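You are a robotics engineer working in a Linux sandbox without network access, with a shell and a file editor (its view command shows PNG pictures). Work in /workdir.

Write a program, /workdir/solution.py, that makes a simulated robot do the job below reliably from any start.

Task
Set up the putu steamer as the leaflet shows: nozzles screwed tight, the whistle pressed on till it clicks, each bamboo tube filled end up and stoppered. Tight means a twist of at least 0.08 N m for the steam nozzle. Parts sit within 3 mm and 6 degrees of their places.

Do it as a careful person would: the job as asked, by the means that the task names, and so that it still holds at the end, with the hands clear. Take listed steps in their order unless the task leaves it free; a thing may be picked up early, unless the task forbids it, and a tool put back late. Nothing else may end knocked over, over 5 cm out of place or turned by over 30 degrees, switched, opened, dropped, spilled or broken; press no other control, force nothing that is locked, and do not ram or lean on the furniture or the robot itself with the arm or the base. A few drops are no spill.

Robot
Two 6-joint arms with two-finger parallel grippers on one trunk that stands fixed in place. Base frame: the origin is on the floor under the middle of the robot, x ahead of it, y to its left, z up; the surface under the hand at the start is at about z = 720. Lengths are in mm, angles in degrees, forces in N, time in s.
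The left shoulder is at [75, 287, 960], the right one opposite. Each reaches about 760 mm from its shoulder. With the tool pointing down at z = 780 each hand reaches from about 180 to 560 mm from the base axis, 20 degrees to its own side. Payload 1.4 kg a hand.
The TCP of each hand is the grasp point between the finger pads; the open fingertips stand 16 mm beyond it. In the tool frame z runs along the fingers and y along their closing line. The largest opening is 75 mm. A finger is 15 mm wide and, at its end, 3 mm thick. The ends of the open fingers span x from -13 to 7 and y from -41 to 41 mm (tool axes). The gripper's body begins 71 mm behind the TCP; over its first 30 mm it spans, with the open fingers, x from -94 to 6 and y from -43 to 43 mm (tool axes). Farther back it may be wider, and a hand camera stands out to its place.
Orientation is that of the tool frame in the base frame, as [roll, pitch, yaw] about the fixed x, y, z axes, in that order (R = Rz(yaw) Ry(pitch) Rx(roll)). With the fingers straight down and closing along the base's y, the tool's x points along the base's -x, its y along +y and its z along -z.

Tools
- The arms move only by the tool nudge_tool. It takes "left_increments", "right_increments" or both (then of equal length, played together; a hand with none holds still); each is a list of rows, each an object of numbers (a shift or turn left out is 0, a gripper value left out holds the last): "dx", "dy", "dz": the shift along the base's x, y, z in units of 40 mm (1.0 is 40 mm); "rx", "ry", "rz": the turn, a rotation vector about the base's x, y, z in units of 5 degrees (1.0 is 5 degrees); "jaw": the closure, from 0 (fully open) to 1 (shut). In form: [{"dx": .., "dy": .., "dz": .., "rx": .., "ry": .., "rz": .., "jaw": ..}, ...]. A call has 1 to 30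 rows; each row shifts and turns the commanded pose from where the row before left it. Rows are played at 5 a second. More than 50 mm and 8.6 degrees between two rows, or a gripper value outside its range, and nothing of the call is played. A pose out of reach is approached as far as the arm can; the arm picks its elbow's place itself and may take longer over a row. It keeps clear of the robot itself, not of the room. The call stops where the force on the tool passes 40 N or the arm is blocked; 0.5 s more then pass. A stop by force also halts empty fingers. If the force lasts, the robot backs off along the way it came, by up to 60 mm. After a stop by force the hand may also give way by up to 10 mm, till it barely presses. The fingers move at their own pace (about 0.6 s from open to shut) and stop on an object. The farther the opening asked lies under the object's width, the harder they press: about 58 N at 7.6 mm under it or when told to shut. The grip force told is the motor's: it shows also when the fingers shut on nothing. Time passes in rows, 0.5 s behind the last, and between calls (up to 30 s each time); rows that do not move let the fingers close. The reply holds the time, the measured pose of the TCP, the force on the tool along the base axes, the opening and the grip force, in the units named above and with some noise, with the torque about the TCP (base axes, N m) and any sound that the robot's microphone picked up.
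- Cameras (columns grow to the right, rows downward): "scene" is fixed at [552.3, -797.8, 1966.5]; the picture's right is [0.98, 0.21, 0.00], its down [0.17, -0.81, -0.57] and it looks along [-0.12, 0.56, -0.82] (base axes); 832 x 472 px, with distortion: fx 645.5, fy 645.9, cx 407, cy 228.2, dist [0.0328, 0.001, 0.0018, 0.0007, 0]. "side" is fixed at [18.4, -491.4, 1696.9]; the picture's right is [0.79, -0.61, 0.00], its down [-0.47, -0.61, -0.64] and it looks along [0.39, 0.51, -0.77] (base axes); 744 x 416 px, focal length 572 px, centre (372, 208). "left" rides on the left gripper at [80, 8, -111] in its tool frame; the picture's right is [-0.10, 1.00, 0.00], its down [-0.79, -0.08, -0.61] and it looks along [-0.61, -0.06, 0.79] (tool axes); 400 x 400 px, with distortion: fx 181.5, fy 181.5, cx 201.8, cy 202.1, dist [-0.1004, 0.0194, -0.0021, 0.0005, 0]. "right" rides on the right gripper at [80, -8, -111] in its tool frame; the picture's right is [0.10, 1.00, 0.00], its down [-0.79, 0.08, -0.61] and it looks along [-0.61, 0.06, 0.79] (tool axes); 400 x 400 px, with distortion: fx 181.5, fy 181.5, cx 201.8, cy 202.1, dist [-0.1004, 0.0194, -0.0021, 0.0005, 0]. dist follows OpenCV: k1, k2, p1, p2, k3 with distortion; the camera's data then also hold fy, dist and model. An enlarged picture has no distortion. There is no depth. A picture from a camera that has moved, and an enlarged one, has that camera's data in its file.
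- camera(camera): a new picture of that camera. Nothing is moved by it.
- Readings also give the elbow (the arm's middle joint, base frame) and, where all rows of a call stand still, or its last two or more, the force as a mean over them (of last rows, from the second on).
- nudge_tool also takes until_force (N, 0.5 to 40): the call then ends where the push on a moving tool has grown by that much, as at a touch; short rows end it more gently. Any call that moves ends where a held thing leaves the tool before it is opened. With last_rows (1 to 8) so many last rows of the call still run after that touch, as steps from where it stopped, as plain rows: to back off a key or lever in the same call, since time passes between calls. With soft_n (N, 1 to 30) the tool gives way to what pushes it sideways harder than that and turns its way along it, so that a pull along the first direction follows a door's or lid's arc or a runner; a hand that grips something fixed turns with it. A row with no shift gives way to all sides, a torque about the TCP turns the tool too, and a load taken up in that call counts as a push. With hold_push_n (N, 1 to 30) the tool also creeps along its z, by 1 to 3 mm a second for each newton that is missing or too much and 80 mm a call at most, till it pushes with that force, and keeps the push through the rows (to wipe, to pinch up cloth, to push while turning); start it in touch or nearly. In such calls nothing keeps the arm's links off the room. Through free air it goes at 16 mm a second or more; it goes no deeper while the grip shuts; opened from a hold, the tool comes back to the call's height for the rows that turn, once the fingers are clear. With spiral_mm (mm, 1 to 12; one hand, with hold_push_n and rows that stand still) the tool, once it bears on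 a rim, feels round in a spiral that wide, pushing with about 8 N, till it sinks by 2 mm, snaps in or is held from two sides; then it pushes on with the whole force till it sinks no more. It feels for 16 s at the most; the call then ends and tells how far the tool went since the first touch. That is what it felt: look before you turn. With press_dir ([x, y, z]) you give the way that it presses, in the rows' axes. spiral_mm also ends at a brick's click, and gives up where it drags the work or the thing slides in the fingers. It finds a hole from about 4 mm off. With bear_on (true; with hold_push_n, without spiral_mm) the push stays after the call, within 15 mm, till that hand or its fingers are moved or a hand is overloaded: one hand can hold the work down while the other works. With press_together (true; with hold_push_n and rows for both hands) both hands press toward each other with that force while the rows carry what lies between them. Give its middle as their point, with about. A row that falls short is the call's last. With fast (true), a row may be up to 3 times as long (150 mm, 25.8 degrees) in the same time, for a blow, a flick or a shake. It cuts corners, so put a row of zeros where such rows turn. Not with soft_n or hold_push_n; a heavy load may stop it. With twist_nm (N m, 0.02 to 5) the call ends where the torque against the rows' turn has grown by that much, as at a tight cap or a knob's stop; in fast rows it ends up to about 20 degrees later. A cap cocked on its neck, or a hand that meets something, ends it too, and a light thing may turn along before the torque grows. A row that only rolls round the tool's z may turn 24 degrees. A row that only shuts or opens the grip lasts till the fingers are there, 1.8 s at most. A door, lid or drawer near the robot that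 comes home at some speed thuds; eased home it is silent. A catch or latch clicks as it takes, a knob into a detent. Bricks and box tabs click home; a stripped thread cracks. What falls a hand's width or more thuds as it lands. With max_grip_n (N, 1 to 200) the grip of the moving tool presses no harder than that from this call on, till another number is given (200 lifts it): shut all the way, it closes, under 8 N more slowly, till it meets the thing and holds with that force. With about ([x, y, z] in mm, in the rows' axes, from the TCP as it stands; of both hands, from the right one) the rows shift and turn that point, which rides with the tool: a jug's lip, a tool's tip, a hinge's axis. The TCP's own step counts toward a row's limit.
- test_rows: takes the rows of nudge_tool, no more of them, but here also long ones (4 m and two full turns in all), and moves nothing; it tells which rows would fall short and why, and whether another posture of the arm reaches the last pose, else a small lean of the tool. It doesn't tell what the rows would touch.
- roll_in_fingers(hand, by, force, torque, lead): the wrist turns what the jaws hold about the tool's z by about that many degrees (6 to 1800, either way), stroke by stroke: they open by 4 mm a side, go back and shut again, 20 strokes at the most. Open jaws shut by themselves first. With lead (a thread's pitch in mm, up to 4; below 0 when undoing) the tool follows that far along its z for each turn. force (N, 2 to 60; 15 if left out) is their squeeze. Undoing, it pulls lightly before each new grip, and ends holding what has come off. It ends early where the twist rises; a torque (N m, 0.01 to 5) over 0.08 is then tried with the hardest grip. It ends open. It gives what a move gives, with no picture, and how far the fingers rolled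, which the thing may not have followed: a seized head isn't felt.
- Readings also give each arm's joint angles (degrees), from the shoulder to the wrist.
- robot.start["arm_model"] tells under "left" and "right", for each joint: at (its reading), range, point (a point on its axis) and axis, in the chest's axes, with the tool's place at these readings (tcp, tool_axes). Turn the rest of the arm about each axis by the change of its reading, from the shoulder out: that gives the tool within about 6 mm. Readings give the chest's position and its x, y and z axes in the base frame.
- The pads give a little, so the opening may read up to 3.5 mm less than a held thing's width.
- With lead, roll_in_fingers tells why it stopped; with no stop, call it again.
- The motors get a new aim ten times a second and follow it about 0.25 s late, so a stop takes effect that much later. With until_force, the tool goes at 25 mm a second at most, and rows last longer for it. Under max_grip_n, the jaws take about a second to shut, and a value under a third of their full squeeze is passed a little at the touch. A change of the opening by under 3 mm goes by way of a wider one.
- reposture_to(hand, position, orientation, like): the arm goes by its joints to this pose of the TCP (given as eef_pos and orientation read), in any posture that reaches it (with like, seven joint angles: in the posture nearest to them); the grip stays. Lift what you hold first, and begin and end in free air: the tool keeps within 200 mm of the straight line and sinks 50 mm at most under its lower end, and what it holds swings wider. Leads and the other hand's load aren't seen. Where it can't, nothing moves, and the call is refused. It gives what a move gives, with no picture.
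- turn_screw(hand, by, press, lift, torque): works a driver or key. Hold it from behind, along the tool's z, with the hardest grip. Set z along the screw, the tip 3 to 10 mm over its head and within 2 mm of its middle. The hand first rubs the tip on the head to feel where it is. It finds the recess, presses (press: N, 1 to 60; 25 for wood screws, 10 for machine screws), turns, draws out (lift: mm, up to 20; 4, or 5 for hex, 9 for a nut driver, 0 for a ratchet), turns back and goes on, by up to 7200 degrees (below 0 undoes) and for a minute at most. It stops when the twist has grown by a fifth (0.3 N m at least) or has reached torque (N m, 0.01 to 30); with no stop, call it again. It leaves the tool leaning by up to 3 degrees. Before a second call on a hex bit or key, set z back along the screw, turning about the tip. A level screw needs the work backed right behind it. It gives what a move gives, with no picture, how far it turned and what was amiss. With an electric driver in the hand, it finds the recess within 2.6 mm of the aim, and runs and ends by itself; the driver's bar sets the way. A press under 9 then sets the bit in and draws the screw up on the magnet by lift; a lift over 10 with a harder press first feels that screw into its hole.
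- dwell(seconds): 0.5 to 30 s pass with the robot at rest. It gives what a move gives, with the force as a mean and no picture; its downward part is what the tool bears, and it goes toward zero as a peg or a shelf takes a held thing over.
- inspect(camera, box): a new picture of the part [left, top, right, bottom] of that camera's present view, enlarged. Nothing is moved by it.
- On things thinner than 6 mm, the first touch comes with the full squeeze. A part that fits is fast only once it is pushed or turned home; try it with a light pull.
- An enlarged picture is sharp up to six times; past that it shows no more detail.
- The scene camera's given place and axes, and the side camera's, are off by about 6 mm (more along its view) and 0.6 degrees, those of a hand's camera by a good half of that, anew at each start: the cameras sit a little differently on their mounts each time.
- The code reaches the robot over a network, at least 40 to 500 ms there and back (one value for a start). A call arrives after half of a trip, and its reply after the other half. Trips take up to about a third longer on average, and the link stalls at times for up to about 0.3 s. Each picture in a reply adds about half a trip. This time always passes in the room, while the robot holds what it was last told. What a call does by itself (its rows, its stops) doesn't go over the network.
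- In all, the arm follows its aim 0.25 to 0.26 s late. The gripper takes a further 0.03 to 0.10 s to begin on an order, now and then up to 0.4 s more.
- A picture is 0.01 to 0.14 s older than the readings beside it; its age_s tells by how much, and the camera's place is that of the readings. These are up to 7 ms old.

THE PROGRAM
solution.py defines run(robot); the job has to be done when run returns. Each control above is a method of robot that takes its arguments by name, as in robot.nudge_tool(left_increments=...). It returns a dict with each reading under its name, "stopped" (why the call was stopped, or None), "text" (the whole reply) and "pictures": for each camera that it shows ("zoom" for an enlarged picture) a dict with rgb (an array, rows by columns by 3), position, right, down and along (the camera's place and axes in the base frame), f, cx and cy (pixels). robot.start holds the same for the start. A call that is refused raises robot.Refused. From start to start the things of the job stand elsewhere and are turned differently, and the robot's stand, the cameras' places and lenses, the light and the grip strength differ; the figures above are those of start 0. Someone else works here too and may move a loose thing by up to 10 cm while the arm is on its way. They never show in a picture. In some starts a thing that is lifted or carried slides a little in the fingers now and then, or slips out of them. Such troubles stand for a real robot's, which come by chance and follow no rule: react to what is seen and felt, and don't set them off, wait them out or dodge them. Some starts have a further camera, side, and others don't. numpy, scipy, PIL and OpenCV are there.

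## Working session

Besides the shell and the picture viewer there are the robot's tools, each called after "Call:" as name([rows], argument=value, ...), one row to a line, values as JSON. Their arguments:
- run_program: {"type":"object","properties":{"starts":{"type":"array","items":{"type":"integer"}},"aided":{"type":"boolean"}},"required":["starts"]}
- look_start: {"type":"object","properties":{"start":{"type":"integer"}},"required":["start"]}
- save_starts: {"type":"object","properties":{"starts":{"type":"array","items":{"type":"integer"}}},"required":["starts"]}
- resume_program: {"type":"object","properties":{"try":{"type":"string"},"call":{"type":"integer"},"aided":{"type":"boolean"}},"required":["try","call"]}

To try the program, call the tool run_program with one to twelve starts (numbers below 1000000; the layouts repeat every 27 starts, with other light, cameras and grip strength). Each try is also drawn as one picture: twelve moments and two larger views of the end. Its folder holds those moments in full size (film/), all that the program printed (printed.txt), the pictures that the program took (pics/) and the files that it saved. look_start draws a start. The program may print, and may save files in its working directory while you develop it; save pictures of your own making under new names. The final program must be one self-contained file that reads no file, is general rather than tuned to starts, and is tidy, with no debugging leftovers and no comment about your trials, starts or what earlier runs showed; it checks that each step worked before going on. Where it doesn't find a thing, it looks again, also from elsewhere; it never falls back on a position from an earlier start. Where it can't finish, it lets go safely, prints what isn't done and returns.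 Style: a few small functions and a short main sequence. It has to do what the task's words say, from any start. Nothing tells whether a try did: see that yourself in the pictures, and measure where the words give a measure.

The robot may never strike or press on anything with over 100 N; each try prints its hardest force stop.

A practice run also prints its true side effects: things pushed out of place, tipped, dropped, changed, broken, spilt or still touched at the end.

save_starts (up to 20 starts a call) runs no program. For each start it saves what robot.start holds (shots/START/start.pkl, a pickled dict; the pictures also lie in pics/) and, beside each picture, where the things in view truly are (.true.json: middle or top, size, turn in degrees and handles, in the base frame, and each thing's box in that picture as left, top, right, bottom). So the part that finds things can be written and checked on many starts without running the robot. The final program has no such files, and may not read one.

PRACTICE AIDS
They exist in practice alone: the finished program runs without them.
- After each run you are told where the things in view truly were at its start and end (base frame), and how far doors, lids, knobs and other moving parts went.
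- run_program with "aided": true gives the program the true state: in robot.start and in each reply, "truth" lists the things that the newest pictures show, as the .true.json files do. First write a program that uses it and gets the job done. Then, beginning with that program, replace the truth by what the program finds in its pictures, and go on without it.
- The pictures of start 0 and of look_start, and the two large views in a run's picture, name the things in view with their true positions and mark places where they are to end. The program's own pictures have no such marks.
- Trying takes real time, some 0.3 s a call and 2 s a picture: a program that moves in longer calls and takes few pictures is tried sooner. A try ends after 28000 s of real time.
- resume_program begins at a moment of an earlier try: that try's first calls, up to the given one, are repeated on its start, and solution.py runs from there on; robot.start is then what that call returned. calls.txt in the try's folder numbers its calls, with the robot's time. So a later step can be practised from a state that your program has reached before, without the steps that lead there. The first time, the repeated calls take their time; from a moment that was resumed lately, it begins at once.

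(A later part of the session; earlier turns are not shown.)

View /workdir/v/sides.png

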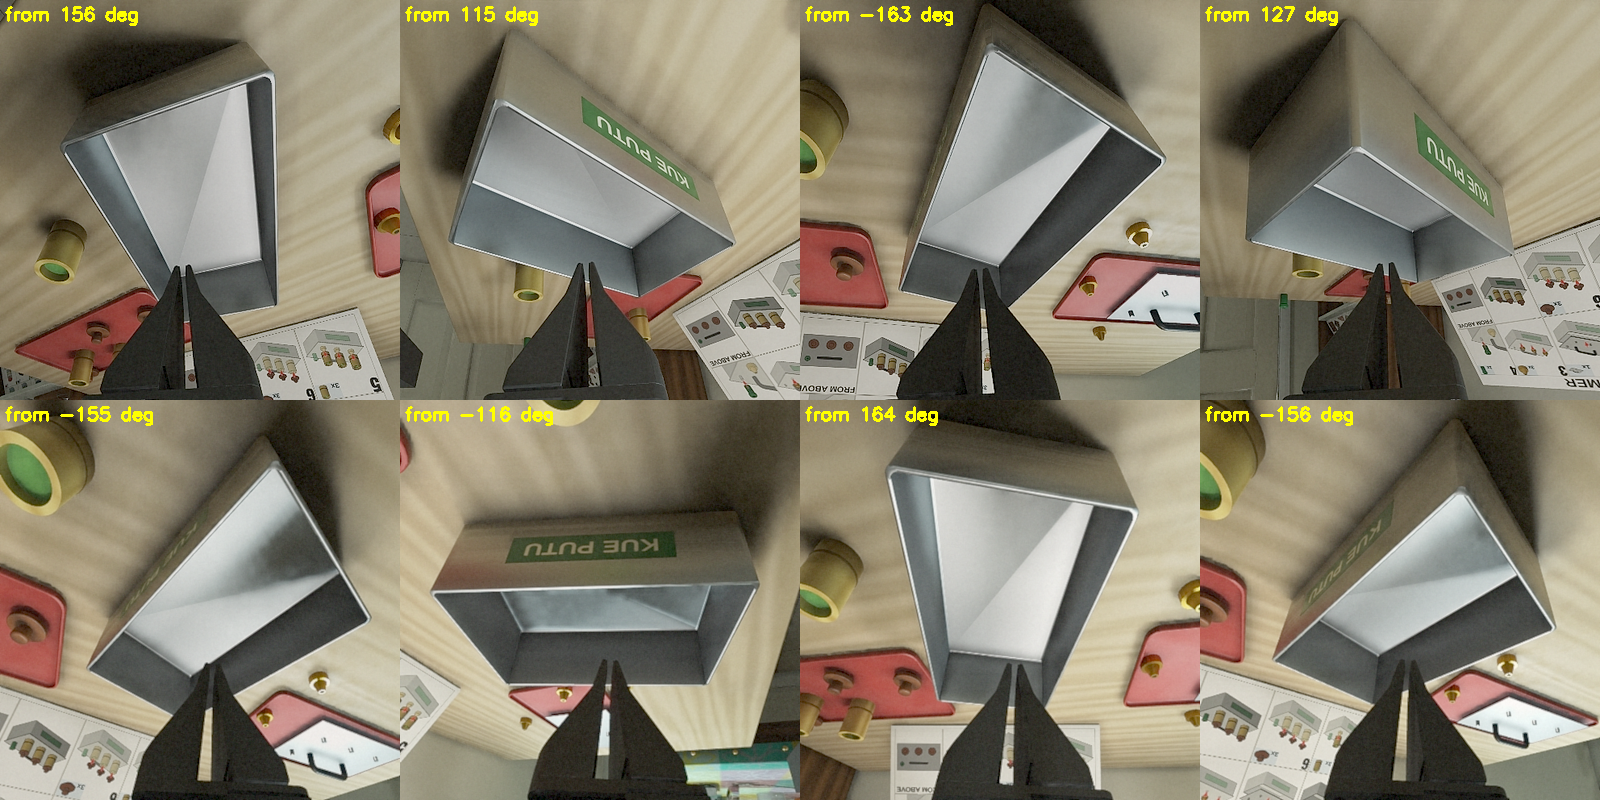

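Call:
run_program(starts=[5423,5424,5425,5426,5427,5428,5429,5430,5431,5432,5433,5434])

```text
start 5423: the program ran to its end; ended at 1741 s after 996 calls; force stops 0; side effects: none; picture: runs/040_start5423/film.png
truly, at the start (base frame, mm): putu boiler middle [419.0, 95.0, 760.0], turned 178.0 degrees; boiler lid middle [543.0, 449.0, 750.0], turned -90.0 degrees; bamboo tube middle [340.0, -121.0, 752.0], turned 147.0 degrees; wooden stopper middle [400.0, -12.0, 736.0], turned -92.0 degrees; bamboo tube middle [577.0, -184.0, 756.0], turned -90.0 degrees; wooden stopper middle [497.0, -184.0, 740.0], turned -90.0 degrees; bamboo tube middle [482.0, -325.0, 756.0], turned 106.0 degrees; wooden stopper middle [497.0, -262.0, 740.0], turned -90.0 degrees; steam nozzle middle [590.0, 275.0, 737.0], turned 138.0 degrees; steam nozzle middle [536.0, 256.0, 737.0], turned 30.0 degrees; steam nozzle middle [382.0, 251.0, 733.0], turned -122.0 degrees; steam whistle middle [556.0, -352.0, 742.0], turned 40.0 degrees; red putu tray middle [543.0, 404.0, 726.0], turned -90.0 degrees; red bamboo tray middle [543.0, -216.0, 726.0], turned -90.0 degrees
truly, at the end (base frame, mm): putu boiler middle [419.0, 96.0, 760.0], turned 178.0 degrees; boiler lid middle [418.0, 96.0, 818.0], turned 178.0 degrees; bamboo tube middle [490.0, 122.0, 835.0], turned 128.0 degrees; wooden stopper middle [491.0, 123.0, 875.0], turned -84.0 degrees; bamboo tube middle [419.0, 124.0, 835.0], turned -30.0 degrees; wooden stopper middle [419.0, 124.0, 875.0], turned -23.0 degrees; bamboo tube middle [349.0, 129.0, 835.0], turned -145.0 degrees; wooden stopper middle [349.0, 129.0, 875.0], turned 17.0 degrees; steam nozzle middle [489.0, 122.0, 816.0], turned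 119.0 degrees; steam nozzle middle [349.0, 127.0, 816.0], turned 59.0 degrees; steam nozzle middle [419.0, 124.0, 816.0], turned -143.0 degrees; steam whistle middle [331.0, 64.0, 821.0], turned 73.0 degrees; red putu tray middle [543.0, 404.0, 726.0], turned -90.0 degrees; red bamboo tray middle [543.0, -216.0, 726.0], turned -90.0 degrees
The steamer is set up.

start 5424: the program ran to its end; ended at 1597 s after 1044 calls; force stops 0; side effects: none; picture: runs/040_start5424/film.png
truly, at the start (base frame, mm): putu boiler middle [516.0, 44.0, 760.0], turned -90.0 degrees; boiler lid middle [493.0, 399.0, 750.0], turned -90.0 degrees; bamboo tube middle [318.0, -130.0, 752.0], turned 116.0 degrees; wooden stopper middle [447.0, -156.0, 740.0], turned -90.0 degrees; bamboo tube middle [527.0, -234.0, 756.0], turned -90.0 degrees; wooden stopper middle [466.0, -237.0, 740.0], turned -64.0 degrees; bamboo tube middle [527.0, -312.0, 756.0], turned -90.0 degrees; wooden stopper middle [510.0, -390.0, 740.0], turned -161.0 degrees; steam nozzle middle [280.0, 247.0, 733.0], turned -72.0 degrees; steam nozzle middle [617.0, 369.0, 733.0], turned -143.0 degrees; steam nozzle middle [411.0, 137.0, 733.0], turned 81.0 degrees; steam whistle middle [688.0, -264.0, 738.0], turned -103.0 degrees; red putu tray middle [493.0, 354.0, 726.0], turned -90.0 degrees; red bamboo tray middle [493.0, -266.0, 726.0], turned -90.0 degrees; steamer leaflet middle [705.0, -4.0, 853.0], turned -89.0 degrees
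truly, at the end (base frame, mm): putu boiler middle [516.0, 44.0, 760.0], turned -90.0 degrees; boiler lid middle [516.0, 44.0, 818.0], turned -90.0 degrees; bamboo tube middle [488.0, 115.0, 835.0], turned 107.0 degrees; wooden stopper middle [489.0, 115.0, 875.0], turned -61.0 degrees; bamboo tube middle [489.0, 44.0, 835.0], turned -59.0 degrees; wooden stopper middle [489.0, 43.0, 875.0], turned -33.0 degrees; bamboo tube middle [489.0, -26.0, 835.0], turned -58.0 degrees; wooden stopper middle [489.0, -26.0, 875.0], turned -118.0 degrees; steam nozzle middle [488.0, -26.0, 816.0], turned -178.0 degrees; steam nozzle middle [487.0, 114.0, 816.0], turned -167.0 degrees; steam nozzle middle [488.0, 44.0, 816.0], turned 53.0 degrees; steam whistle middle [552.0, -42.0, 821.0], turned -115.0 degrees; red putu tray middle [493.0, 354.0, 726.0], turned -90.0 degrees; red bamboo tray middle [493.0, -266.0, 726.0], turned -90.0 degrees
Trying again: the tube is not where it was.
The steamer is set up.

start 5425: the program ran to its end; ended at 1834 s after 1050 calls; force stops 0; side effects: none; picture: runs/040_start5425/film.png
truly, at the start (base frame, mm): putu boiler middle [566.0, -6.0, 760.0], turned -90.0 degrees; boiler lid middle [551.0, 348.0, 750.0], turned -89.0 degrees; bamboo tube middle [406.0, -178.0, 752.0], turned 143.0 degrees; wooden stopper middle [497.0, -206.0, 740.0], turned -90.0 degrees; bamboo tube middle [577.0, -284.0, 756.0], turned -90.0 degrees; wooden stopper middle [497.0, -284.0, 740.0], turned -90.0 degrees; bamboo tube middle [570.0, -383.0, 756.0], turned -45.0 degrees; wooden stopper middle [497.0, -362.0, 740.0], turned -90.0 degrees; steam nozzle middle [414.0, 144.0, 733.0], turned 130.0 degrees; steam nozzle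 middle [755.0, 232.0, 733.0], turned 145.0 degrees; steam nozzle middle [455.0, 11.0, 733.0], turned -155.0 degrees; steam whistle middle [371.0, -303.0, 738.0], turned -129.0 degrees; red putu tray middle [552.0, 303.0, 726.0], turned -89.0 degrees
truly, at the end (base frame, mm): putu boiler middle [566.0, -6.0, 760.0], turned -90.0 degrees; boiler lid middle [566.0, -6.0, 818.0], turned -90.0 degrees; bamboo tube middle [539.0, 65.0, 835.0], turned 163.0 degrees; wooden stopper middle [540.0, 65.0, 875.0], turned -60.0 degrees; bamboo tube middle [539.0, -6.0, 835.0], turned -49.0 degrees; wooden stopper middle [539.0, -6.0, 875.0], turned -59.0 degrees; bamboo tube middle [539.0, -76.0, 835.0], turned -5.0 degrees; wooden stopper middle [538.0, -76.0, 875.0], turned -48.0 degrees; steam nozzle middle [538.0, 64.0, 816.0], turned 123.0 degrees; steam nozzle middle [537.0, -76.0, 816.0], turned 135.0 degrees; steam nozzle middle [538.0, -6.0, 816.0], turned -162.0 degrees; steam whistle middle [601.0, -92.0, 821.0], turned -146.0 degrees; red bamboo tray middle [543.0, -316.0, 726.0], turned -90.0 degrees; red putu tray middle [552.0, 303.0, 726.0], turned -89.0 degrees
The steamer is set up.

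start 5426: the program ran to its end; ended at 1700 s after 967 calls; force stops 0; side effects: none; picture: runs/040_start5426/film.png
truly, at the start (base frame, mm): putu boiler middle [571.0, 50.0, 760.0], turned -92.0 degrees; boiler lid middle [539.0, 439.0, 750.0], turned -83.0 degrees; bamboo tube middle [571.0, -121.0, 756.0], turned -121.0 degrees; wooden stopper middle [492.0, -119.0, 740.0], turned 10.0 degrees; bamboo tube middle [584.0, -196.0, 756.0], turned 94.0 degrees; wooden stopper middle [497.0, -234.0, 740.0], turned -90.0 degrees; bamboo tube middle [547.0, -393.0, 756.0], turned 141.0 degrees; wooden stopper middle [487.0, -325.0, 740.0], turned 135.0 degrees; steam nozzle middle [403.0, 104.0, 733.0], turned -107.0 degrees; steam nozzle middle [405.0, 164.0, 733.0], turned 66.0 degrees; steam nozzle middle [382.0, -10.0, 733.0], turned 144.0 degrees; steam whistle middle [312.0, -215.0, 738.0], turned 3.0 degrees; red bamboo tray middle [543.0, -266.0, 726.0], turned -90.0 degrees; red putu tray middle [545.0, 395.0, 726.0], turned -83.0 degrees
truly, at the end (base frame, mm): putu boiler middle [571.0, 51.0, 760.0], turned -92.0 degrees; boiler lid middle [572.0, 51.0, 818.0], turned -92.0 degrees; bamboo tube middle [547.0, 124.0, 835.0], turned -94.0 degrees; wooden stopper middle [548.0, 124.0, 875.0], turned 26.0 degrees; bamboo tube middle [545.0, 53.0, 835.0], turned 122.0 degrees; wooden stopper middle [546.0, 54.0, 875.0], turned -62.0 degrees; bamboo tube middle [542.0, -16.0, 835.0], turned 179.0 degrees; wooden stopper middle [542.0, -15.0, 875.0], turned 169.0 degrees; steam nozzle middle [544.0, 52.0, 816.0], turned -100.0 degrees; steam nozzle middle [547.0, 122.0, 816.0], turned 64.0 degrees; steam nozzle middle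 [541.0, -18.0, 816.0], turned 110.0 degrees; steam whistle middle [604.0, -36.0, 821.0], turned -51.0 degrees; red putu tray middle [545.0, 395.0, 726.0], turned -83.0 degrees; red bamboo tray middle [543.0, -266.0, 726.0], turned -90.0 degrees
The steamer is set up.

start 5427: the program ran to its end; ended at 1798 s after 1006 calls; force stops 0; side effects: none; picture: runs/040_start5427/film.png
truly, at the start (base frame, mm): putu boiler middle [517.0, 102.0, 760.0], turned -87.0 degrees; boiler lid middle [505.0, 453.0, 750.0], turned -91.0 degrees; bamboo tube middle [360.0, -133.0, 752.0], turned 104.0 degrees; wooden stopper middle [447.0, -106.0, 740.0], turned -90.0 degrees; bamboo tube middle [527.0, -184.0, 756.0], turned -90.0 degrees; wooden stopper middle [461.0, -176.0, 740.0], turned 160.0 degrees; bamboo tube middle [527.0, -262.0, 756.0], turned -90.0 degrees; wooden stopper middle [499.0, -315.0, 740.0], turned 89.0 degrees; steam nozzle middle [413.0, 128.0, 733.0], turned 148.0 degrees; steam nozzle middle [355.0, 94.0, 733.0], turned 73.0 degrees; steam nozzle middle [308.0, 294.0, 733.0], turned -99.0 degrees; steam whistle middle [553.0, -311.0, 742.0], turned -53.0 degrees; steamer leaflet middle [721.0, 26.0, 853.0], turned -86.0 degrees; red bamboo tray middle [493.0, -216.0, 726.0], turned -90.0 degrees; red putu tray middle [505.0, 408.0, 726.0], turned -91.0 degrees
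truly, at the end (base frame, mm): putu boiler middle [516.0, 103.0, 760.0], turned -87.0 degrees; boiler lid middle [517.0, 104.0, 818.0], turned -87.0 degrees; bamboo tube middle [486.0, 172.0, 835.0], turned 98.0 degrees; wooden stopper middle [486.0, 173.0, 875.0], turned -46.0 degrees; bamboo tube middle [490.0, 103.0, 835.0], turned -38.0 degrees; wooden stopper middle [490.0, 103.0, 875.0], turned -167.0 degrees; bamboo tube middle [493.0, 32.0, 835.0], turned -42.0 degrees; wooden stopper middle [494.0, 32.0, 875.0], turned 120.0 degrees; steam nozzle middle [489.0, 102.0, 816.0], turned 125.0 degrees; steam nozzle middle [492.0, 32.0, 816.0], turned 91.0 degrees; steam nozzle middle [485.0, 172.0, 816.0], turned 179.0 degrees; steam whistle middle [557.0, 20.0, 821.0], turned -63.0 degrees; red putu tray middle [505.0, 408.0, 726.0], turned -91.0 degrees; red bamboo tray middle [493.0, -216.0, 726.0], turned -90.0 degrees
The steamer is set up.

start 5428: the program ran to its end; ended at 1447 s after 953 calls; force stops 0; side effects: none; picture: runs/040_start5428/film.png
truly, at the start (base frame, mm): putu boiler middle [521.0, -2.0, 760.0], turned -88.0 degrees; boiler lid middle [508.0, 357.0, 750.0], turned -88.0 degrees; bamboo tube middle [520.0, -212.0, 756.0], turned -88.0 degrees; wooden stopper middle [440.0, -214.0, 740.0], turned -88.0 degrees; bamboo tube middle [523.0, -289.0, 756.0], turned -88.0 degrees; wooden stopper middle [443.0, -292.0, 740.0], turned -88.0 degrees; bamboo tube middle [525.0, -367.0, 756.0], turned -88.0 degrees; wooden stopper middle [552.0, -447.0, 740.0], turned 2.0 degrees; steam nozzle middle [552.0, 175.0, 737.0], turned 5.0 degrees; steam nozzle middle [318.0, 206.0, 733.0], turned -49.0 degrees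; steam nozzle middle [410.0, -25.0, 733.0], turned 105.0 degrees; steam whistle middle [457.0, -443.0, 742.0], turned -71.0 degrees; red bamboo tray middle [490.0, -323.0, 726.0], turned -88.0 degrees; red putu tray middle [510.0, 312.0, 726.0], turned -88.0 degrees
truly, at the end (base frame, mm): putu boiler middle [522.0, -3.0, 760.0], turned -88.0 degrees; boiler lid middle [523.0, -4.0, 818.0], turned -88.0 degrees; bamboo tube middle [493.0, 66.0, 835.0], turned -57.0 degrees; wooden stopper middle [494.0, 67.0, 875.0], turned -58.0 degrees; bamboo tube middle [496.0, -4.0, 835.0], turned -45.0 degrees; wooden stopper middle [496.0, -3.0, 875.0], turned -56.0 degrees; bamboo tube middle [499.0, -75.0, 835.0], turned -45.0 degrees; wooden stopper middle [498.0, -76.0, 875.0], turned 54.0 degrees; steam nozzle middle [493.0, 65.0, 816.0], turned 30.0 degrees; steam nozzle middle [495.0, -5.0, 816.0], turned -6.0 degrees; steam nozzle middle [497.0, -75.0, 816.0], turned 99.0 degrees; steam whistle middle [562.0, -89.0, 821.0], turned -33.0 degrees; red bamboo tray middle [490.0, -323.0, 726.0], turned -88.0 degrees; red putu tray middle [510.0, 312.0, 726.0], turned -88.0 degrees
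The steamer is set up.

start 5429: the program ran to its end; ended at 1667 s after 1042 calls; force stops 0; side effects: none; picture: runs/040_start5429/film.png
truly, at the start (base frame, mm): putu boiler middle [521.0, -8.0, 760.0], turned -89.0 degrees; boiler lid middle [399.0, 381.0, 750.0], turned -75.0 degrees; bamboo tube middle [360.0, -166.0, 752.0], turned 65.0 degrees; wooden stopper middle [447.0, -206.0, 740.0], turned -90.0 degrees; bamboo tube middle [527.0, -284.0, 756.0], turned -90.0 degrees; wooden stopper middle [454.0, -268.0, 740.0], turned 56.0 degrees; bamboo tube middle [430.0, -440.0, 756.0], turned -64.0 degrees; wooden stopper middle [499.0, -544.0, 736.0], turned 177.0 degrees; steam nozzle middle [394.0, 96.0, 733.0], turned 64.0 degrees; steam nozzle middle [392.0, -15.0, 733.0], turned -136.0 degrees; steam nozzle middle [332.0, -54.0, 733.0], turned 102.0 degrees; steam whistle middle [364.0, -316.0, 738.0], turned -90.0 degrees; red bamboo tray middle [493.0, -316.0, 726.0], turned -90.0 degrees; red putu tray middle [411.0, 338.0, 726.0], turned -75.0 degrees
truly, at the end (base frame, mm): putu boiler middle [521.0, -8.0, 760.0], turned -90.0 degrees; boiler lid middle [520.0, -8.0, 818.0], turned -90.0 degrees; bamboo tube middle [493.0, 62.0, 835.0], turned 88.0 degrees; wooden stopper middle [492.0, 63.0, 875.0], turned -60.0 degrees; bamboo tube middle [493.0, -8.0, 835.0], turned -57.0 degrees; wooden stopper middle [492.0, -9.0, 875.0], turned 87.0 degrees; bamboo tube middle [492.0, -79.0, 835.0], turned -11.0 degrees; wooden stopper middle [492.0, -79.0, 875.0], turned -131.0 degrees; steam nozzle middle [492.0, 61.0, 816.0], turned 75.0 degrees; steam nozzle middle [492.0, -9.0, 816.0], turned -152.0 degrees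; steam nozzle middle [492.0, -79.0, 816.0], turned 84.0 degrees; steam whistle middle [556.0, -94.0, 821.0], turned -71.0 degrees; red putu tray middle [411.0, 338.0, 726.0], turned -75.0 degrees; red bamboo tray middle [493.0, -316.0, 726.0], turned -90.0 degrees
Trying again: the nozzle is not where it was.
The steamer is set up.

start 5430: the program ran to its end; ended at 1872 s after 1091 calls; force stops 0; side effects: none; picture: runs/040_start5430/film.png
truly, at the start (base frame, mm): putu boiler middle [564.0, 101.0, 760.0], turned -94.0 degrees; boiler lid middle [494.0, 470.0, 750.0], turned -102.0 degrees; bamboo tube middle [574.0, -99.0, 756.0], turned -95.0 degrees; wooden stopper middle [493.0, -68.0, 740.0], turned 47.0 degrees; bamboo tube middle [567.0, -177.0, 756.0], turned -95.0 degrees; wooden stopper middle [502.0, -174.0, 740.0], turned 132.0 degrees; bamboo tube middle [516.0, -330.0, 756.0], turned -68.0 degrees; wooden stopper middle [447.0, -448.0, 736.0], turned 151.0 degrees; steam nozzle middle [428.0, 150.0, 733.0], turned -147.0 degrees; steam nozzle middle [726.0, 345.0, 733.0], turned -87.0 degrees; steam nozzle middle [437.0, 90.0, 733.0], turned 169.0 degrees; steam whistle middle [572.0, -338.0, 742.0], turned 41.0 degrees; red putu tray middle [485.0, 426.0, 726.0], turned -102.0 degrees; red bamboo tray middle [530.0, -206.0, 726.0], turned -95.0 degrees
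truly, at the end (base frame, mm): putu boiler middle [562.0, 103.0, 760.0], turned -95.0 degrees; boiler lid middle [562.0, 103.0, 818.0], turned -94.0 degrees; bamboo tube middle [540.0, 175.0, 835.0], turned -82.0 degrees; wooden stopper middle [540.0, 174.0, 875.0], turned 33.0 degrees; bamboo tube middle [536.0, 105.0, 835.0], turned -56.0 degrees; wooden stopper middle [537.0, 106.0, 875.0], turned 167.0 degrees; bamboo tube middle [530.0, 37.0, 835.0], turned -19.0 degrees; wooden stopper middle [531.0, 37.0, 875.0], turned -144.0 degrees; steam nozzle middle [540.0, 175.0, 816.0], turned -140.0 degrees; steam nozzle middle [529.0, 36.0, 816.0], turned -92.0 degrees; steam nozzle middle [535.0, 105.0, 816.0], turned 175.0 degrees; steam whistle middle [592.0, 15.0, 821.0], turned -6.0 degrees; red putu tray middle [485.0, 426.0, 726.0], turned -102.0 degrees; red bamboo tray middle [530.0, -206.0, 726.0], turned -95.0 degrees
The steamer is set up.

start 5431: the program ran to its end; ended at 1819 s after 1010 calls; force stops 0; side effects: none; picture: runs/040_start5431/film.png
truly, at the start (base frame, mm): putu boiler middle [523.0, -59.0, 760.0], turned -97.0 degrees; boiler lid middle [499.0, 216.0, 750.0], turned -99.0 degrees; bamboo tube middle [316.0, -209.0, 752.0], turned -57.0 degrees; wooden stopper middle [430.0, -254.0, 740.0], turned -7.0 degrees; bamboo tube middle [527.0, -334.0, 756.0], turned -90.0 degrees; wooden stopper middle [614.0, -341.0, 736.0], turned -162.0 degrees; bamboo tube middle [527.0, -412.0, 756.0], turned -90.0 degrees; wooden stopper middle [700.0, -387.0, 736.0], turned -164.0 degrees; steam nozzle middle [306.0, 125.0, 733.0], turned -24.0 degrees; steam nozzle middle [337.0, 200.0, 733.0], turned 49.0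 degrees; steam nozzle middle [408.0, 9.0, 733.0], turned -96.0 degrees; steam whistle middle [565.0, -524.0, 742.0], turned -42.0 degrees; red bamboo tray middle [493.0, -366.0, 726.0], turned -90.0 degrees; red putu tray middle [493.0, 254.0, 726.0], turned -90.0 degrees
truly, at the end (base frame, mm): putu boiler middle [524.0, -58.0, 760.0], turned -97.0 degrees; boiler lid middle [524.0, -58.0, 818.0], turned -96.0 degrees; bamboo tube middle [504.0, 14.0, 835.0], turned -102.0 degrees; wooden stopper middle [504.0, 14.0, 875.0], turned 18.0 degrees; bamboo tube middle [497.0, -55.0, 835.0], turned -55.0 degrees; wooden stopper middle [496.0, -55.0, 875.0], turned -125.0 degrees; bamboo tube middle [489.0, -123.0, 835.0], turned -55.0 degrees; wooden stopper middle [489.0, -123.0, 875.0], turned -128.0 degrees; steam nozzle middle [496.0, -55.0, 816.0], turned 31.0 degrees; steam nozzle middle [504.0, 15.0, 816.0], turned 73.0 degrees; steam nozzle middle [488.0, -124.0, 816.0], turned -112.0 degrees; steam whistle middle [550.0, -148.0, 821.0], turned 2.0 degrees; red bamboo tray middle [493.0, -366.0, 726.0], turned -90.0 degrees; red putu tray middle [493.0, 254.0, 726.0], turned -90.0 degrees
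The steamer is set up.

start 5432: the program ran to its end; ended at 1712 s after 1103 calls; force stops 0; side effects: none; picture: runs/040_start5432/film.png
truly, at the start (base frame, mm): putu boiler middle [614.0, -3.0, 760.0], turned -95.0 degrees; boiler lid middle [608.0, 357.0, 750.0], turned -88.0 degrees; bamboo tube middle [484.0, -136.0, 752.0], turned 159.0 degrees; wooden stopper middle [557.0, -183.0, 740.0], turned 53.0 degrees; bamboo tube middle [627.0, -284.0, 756.0], turned -90.0 degrees; wooden stopper middle [566.0, -265.0, 740.0], turned 26.0 degrees; bamboo tube middle [479.0, -536.0, 752.0], turned 124.0 degrees; wooden stopper middle [635.0, -439.0, 740.0], turned 127.0 degrees; steam nozzle middle [429.0, 226.0, 733.0], turned -139.0 degrees; steam nozzle middle [464.0, 101.0, 733.0], turned -1.0 degrees; steam nozzle middle [484.0, 231.0, 733.0], turned 32.0 degrees; steam whistle middle [558.0, -412.0, 742.0], turned 53.0 degrees; red bamboo tray middle [593.0, -316.0, 726.0], turned -90.0 degrees; red putu tray middle [609.0, 312.0, 726.0], turned -88.0 degrees
truly, at the end (base frame, mm): putu boiler middle [615.0, -2.0, 760.0], turned -95.0 degrees; boiler lid middle [615.0, -3.0, 818.0], turned -95.0 degrees; bamboo tube middle [593.0, 69.0, 835.0], turned 175.0 degrees; wooden stopper middle [592.0, 69.0, 875.0], turned 80.0 degrees; bamboo tube middle [588.0, 1.0, 835.0], turned -53.0 degrees; wooden stopper middle [589.0, 2.0, 875.0], turned 53.0 degrees; bamboo tube middle [583.0, -69.0, 835.0], turned -180.0 degrees; wooden stopper middle [583.0, -68.0, 875.0], turned 174.0 degrees; steam nozzle middle [587.0, 0.0, 816.0], turned -164.0 degrees; steam nozzle middle [582.0, -70.0, 816.0], turned -44.0 degrees;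 steam nozzle middle [593.0, 69.0, 816.0], turned 18.0 degrees; steam whistle middle [644.0, -91.0, 821.0], turned 78.0 degrees; red bamboo tray middle [593.0, -316.0, 726.0], turned -90.0 degrees; red putu tray middle [609.0, 312.0, 726.0], turned -88.0 degrees
The steamer is set up.

start 5433: the program ran to its end; ended at 1506 s after 1053 calls; force stops 0; side effects: none; picture: runs/040_start5433/film.png
truly, at the start (base frame, mm): putu boiler middle [530.0, 97.0, 760.0], turned -88.0 degrees; boiler lid middle [444.0, 461.0, 750.0], turned -81.0 degrees; bamboo tube middle [538.0, -141.0, 756.0], turned 21.0 degrees; wooden stopper middle [454.0, -107.0, 740.0], turned 59.0 degrees; bamboo tube middle [521.0, -222.0, 756.0], turned -91.0 degrees; wooden stopper middle [441.0, -222.0, 740.0], turned -91.0 degrees; bamboo tube middle [521.0, -300.0, 756.0], turned -91.0 degrees; wooden stopper middle [626.0, -272.0, 736.0], turned -111.0 degrees; steam nozzle middle [413.0, 107.0, 733.0], turned 142.0 degrees; steam nozzle middle [676.0, 331.0, 733.0], turned 69.0 degrees; steam nozzle middle [399.0, 222.0, 733.0], turned 63.0 degrees; steam whistle middle [521.0, -365.0, 742.0], turned -124.0 degrees; red putu tray middle [451.0, 417.0, 726.0], turned -81.0 degrees; red bamboo tray middle [487.0, -254.0, 726.0], turned -91.0 degrees; steamer leaflet middle [757.0, 31.0, 853.0], turned -99.0 degrees
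truly, at the end (base frame, mm): putu boiler middle [531.0, 97.0, 760.0], turned -88.0 degrees; boiler lid middle [530.0, 98.0, 818.0], turned -88.0 degrees; bamboo tube middle [501.0, 166.0, 835.0], turned 42.0 degrees; wooden stopper middle [501.0, 166.0, 875.0], turned 92.0 degrees; bamboo tube middle [504.0, 97.0, 835.0], turned -48.0 degrees; wooden stopper middle [504.0, 97.0, 875.0], turned -47.0 degrees; bamboo tube middle [506.0, 28.0, 835.0], turned -56.0 degrees; wooden stopper middle [506.0, 27.0, 875.0], turned -80.0 degrees; steam nozzle middle [502.0, 96.0, 816.0], turned 147.0 degrees; steam nozzle middle [500.0, 166.0, 816.0], turned 51.0 degrees; steam nozzle middle [505.0, 26.0, 816.0], turned -46.0 degrees; steam whistle middle [569.0, 13.0, 821.0], turned -105.0 degrees; red putu tray middle [451.0, 417.0, 726.0], turned -81.0 degrees; red bamboo tray middle [487.0, -254.0, 726.0], turned -91.0 degrees
The steamer is set up.

start 5434: the program ran to its end; ended at 1768 s after 1072 calls; force stops 0; side effects: none; picture: runs/040_start5434/film.png
truly, at the start (base frame, mm): putu boiler middle [563.0, -10.0, 760.0], turned -85.0 degrees; boiler lid middle [513.0, 351.0, 750.0], turned -87.0 degrees; bamboo tube middle [373.0, -160.0, 752.0], turned -25.0 degrees; wooden stopper middle [497.0, -206.0, 740.0], turned -90.0 degrees; bamboo tube middle [577.0, -284.0, 756.0], turned -90.0 degrees; wooden stopper middle [497.0, -284.0, 740.0], turned -90.0 degrees; bamboo tube middle [582.0, -348.0, 756.0], turned 159.0 degrees; wooden stopper middle [497.0, -362.0, 740.0], turned -90.0 degrees; steam nozzle middle [397.0, -98.0, 733.0], turned -84.0 degrees; steam nozzle middle [562.0, 158.0, 737.0], turned 158.0 degrees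; steam nozzle middle [436.0, 40.0, 733.0], turned -52.0 degrees; steam whistle middle [490.0, -424.0, 742.0], turned 14.0 degrees; red bamboo tray middle [543.0, -316.0, 726.0], turned -90.0 degrees; red putu tray middle [515.0, 306.0, 726.0], turned -87.0 degrees
truly, at the end (base frame, mm): putu boiler middle [562.0, -9.0, 760.0], turned -85.0 degrees; boiler lid middle [563.0, -8.0, 818.0], turned -85.0 degrees; bamboo tube middle [531.0, 60.0, 835.0], turned 12.0 degrees; wooden stopper middle [531.0, 61.0, 875.0], turned -65.0 degrees; bamboo tube middle [536.0, -9.0, 835.0], turned -53.0 degrees; wooden stopper middle [537.0, -9.0, 875.0], turned -56.0 degrees; bamboo tube middle [542.0, -80.0, 835.0], turned -166.0 degrees; wooden stopper middle [542.0, -79.0, 875.0], turned -58.0 degrees; steam nozzle middle [541.0, -80.0, 816.0], turned -39.0 degrees; steam nozzle middle [530.0, 60.0, 816.0], turned 148.0 degrees; steam nozzle middle [535.0, -10.0, 816.0], turned -49.0 degrees; steam whistle middle [606.0, -91.0, 821.0], turned 46.0 degrees; red putu tray middle [515.0, 306.0, 726.0], turned -87.0 degrees; red bamboo tray middle [543.0, -316.0, 726.0], turned -90.0 degrees
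Trying again: the nozzle is not where it was.
The steamer is set up.
```

```bash
cd /workdir && head -30 solution.py; grep -n "#" solution.py | grep -v "# -----" | cut -c1-170; grep -n -i "trial\|earlier\|debug\|todo\|truth\|pickle" solution.py; python3 -m pyflakes solution.py 2>&1 | head
```

```text
"""Sets up the putu steamer: lid, nozzles, whistle, bamboo tubes, stoppers.

Things are found and measured by fitting their outlines to the edges in pictures. Each arm
corrects its own readings from those fits, and a held part is steered to its place by sight.
Lengths are in mm and angles in degrees; a pose is a 4 x 4 matrix.
"""
from contextlib import suppress
from dataclasses import dataclass
from functools import cached_property, lru_cache
from itertools import product

import cv2
import numpy as np
from numpy.linalg import inv, norm
from scipy.ndimage import label, minimum_filter1d
from scipy.optimize import least_squares
from scipy.spatial import ConvexHull
from scipy.spatial.transform import Rotation

TABLE = 720.0
CLUTTER = TABLE + 70    # no loose part stands taller
ORIGIN = np.zeros(3)
RNG = np.random.default_rng(0)


class Setback(Exception):
    """A step did not work out as it should."""


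class Impasse(Exception):
21:CLUTTER = TABLE + 70    # no loose part stands taller
200:GREEN, RED = (1.08, 1, 1.15), (1, 1.45, 1.3)    # how much the colour's own channel exceeds each of the three
212:    tried: tuple = ()    # the closing lines of grasps that went wrong
410:PAD = np.array([2, 0, 12])      # where the fingers hold a small part,
411:DEEP = np.array([-9, 0, -7])    # and where the lid's handle
557:    height: float    # where the pads hold the part
560:    hover: float     # how far the hand keeps off before it takes the part and after it lets go
561:    entry: float     # the part's height over its place when it meets what it goes on,
562:    slips_to: float  # and when it has slid on as far as it does by itself
563:    aims: tuple = ((-0.8, 0), (-2, 0), (0.4, 0), (-3.2, 0), (1.6, 0))    # (farther, aside) for each try
573:EASY = 0.3    # a carry of less merit is at the edge of what the arms can do
605:    margins[:, 2] *= abs(margins[:, 2]) / 68    # the last degrees of the elbow add hardly any reach
718:CLEARLY = 0.5                              # the share of an outline that counts as having seen it,
719:SURELY = 0.62                              # and where it was not expected
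720:STILL = spread(2, 0.5)                     # the doubt about a thing that was just measured,
721:STALE = spread((8, 8, 4), (0.5, 0.5, 2))   # measured a while ago or from afar,
722:MOVED = spread((50, 50, 4), (1, 1, 8))     # has been pushed,
723:LOOSE = spread(2.5, 3)                     # or is in the fingers
1117:            aims.insert(i + 1, aims[i] + 1.8 * flat(part.T[:3, 2]))    # toward the side that has dropped in
python3.13: No module named pyflakes
```

View /workdir/runs/040_start5434/film.png

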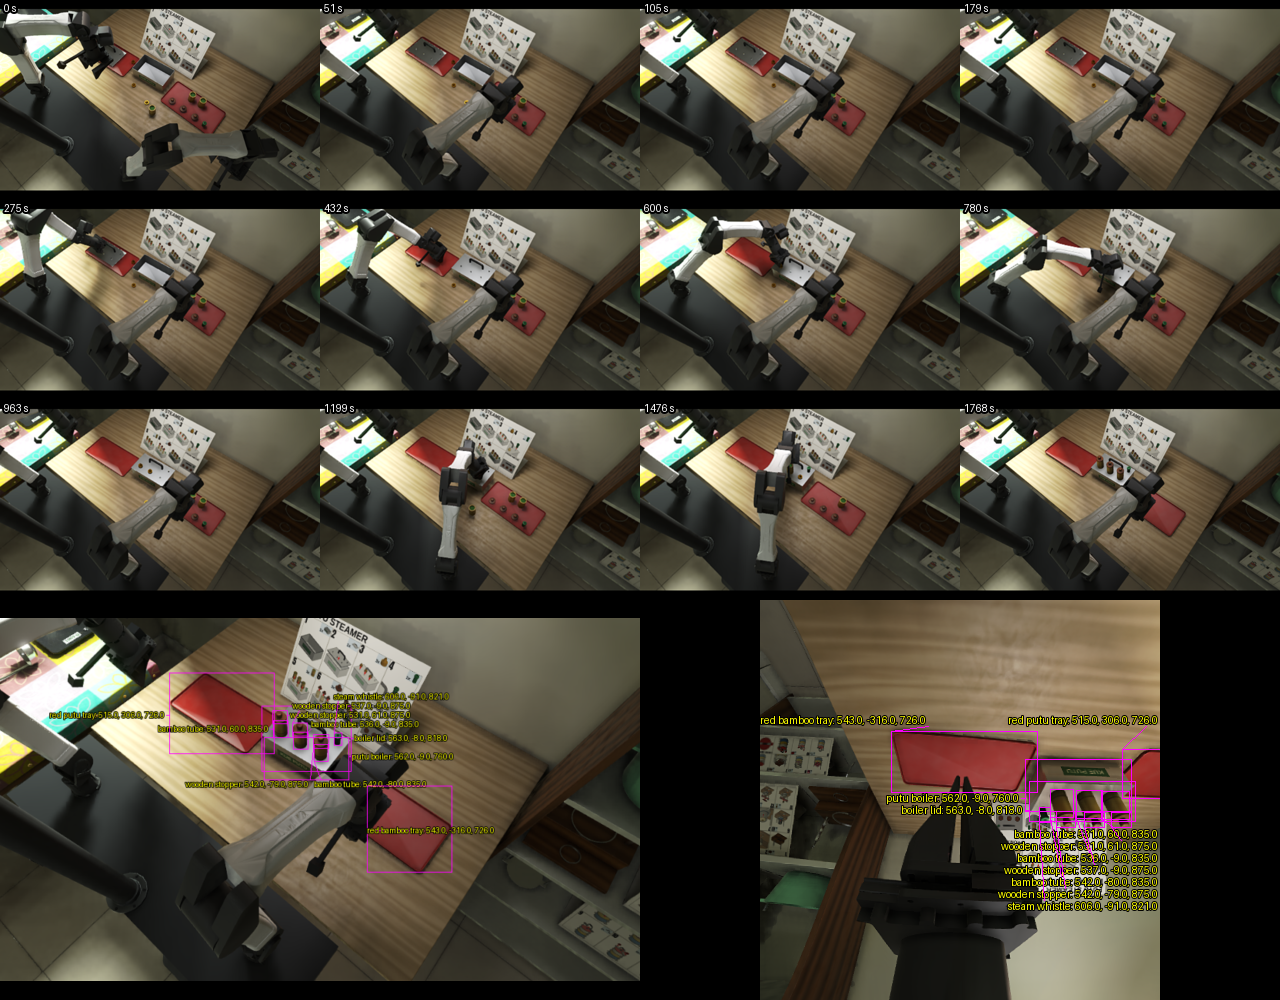

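```bash
cd /workdir && cmp solution.py runs/040_start5434/solution.py && cmp solution.py runs/039_start5436/solution.py && echo same && cat runs/039*/printed.txt runs/040*/printed.txt | sort | uniq -c; grep -l "not where" runs/039*/printed.txt runs/040*/printed.txt | wc -l; grep -l "slipped" runs/039*/printed.txt runs/040*/printed.txt
```

```text
same
      1 Not put on: nozzle, nozzle, whistle, tube, tube, tube, stopper, stopper, stopper
      1 Stopping: a nozzle is jammed on the rim of a tray.
     23 The steamer is set up.
      4 Trying again: the nozzle is not where it was.
      2 Trying again: the nozzle slipped out of the fingers.
      2 Trying again: the tube is not where it was.
6
runs/039_start5417/printed.txt
runs/039_start5418/printed.txt
```

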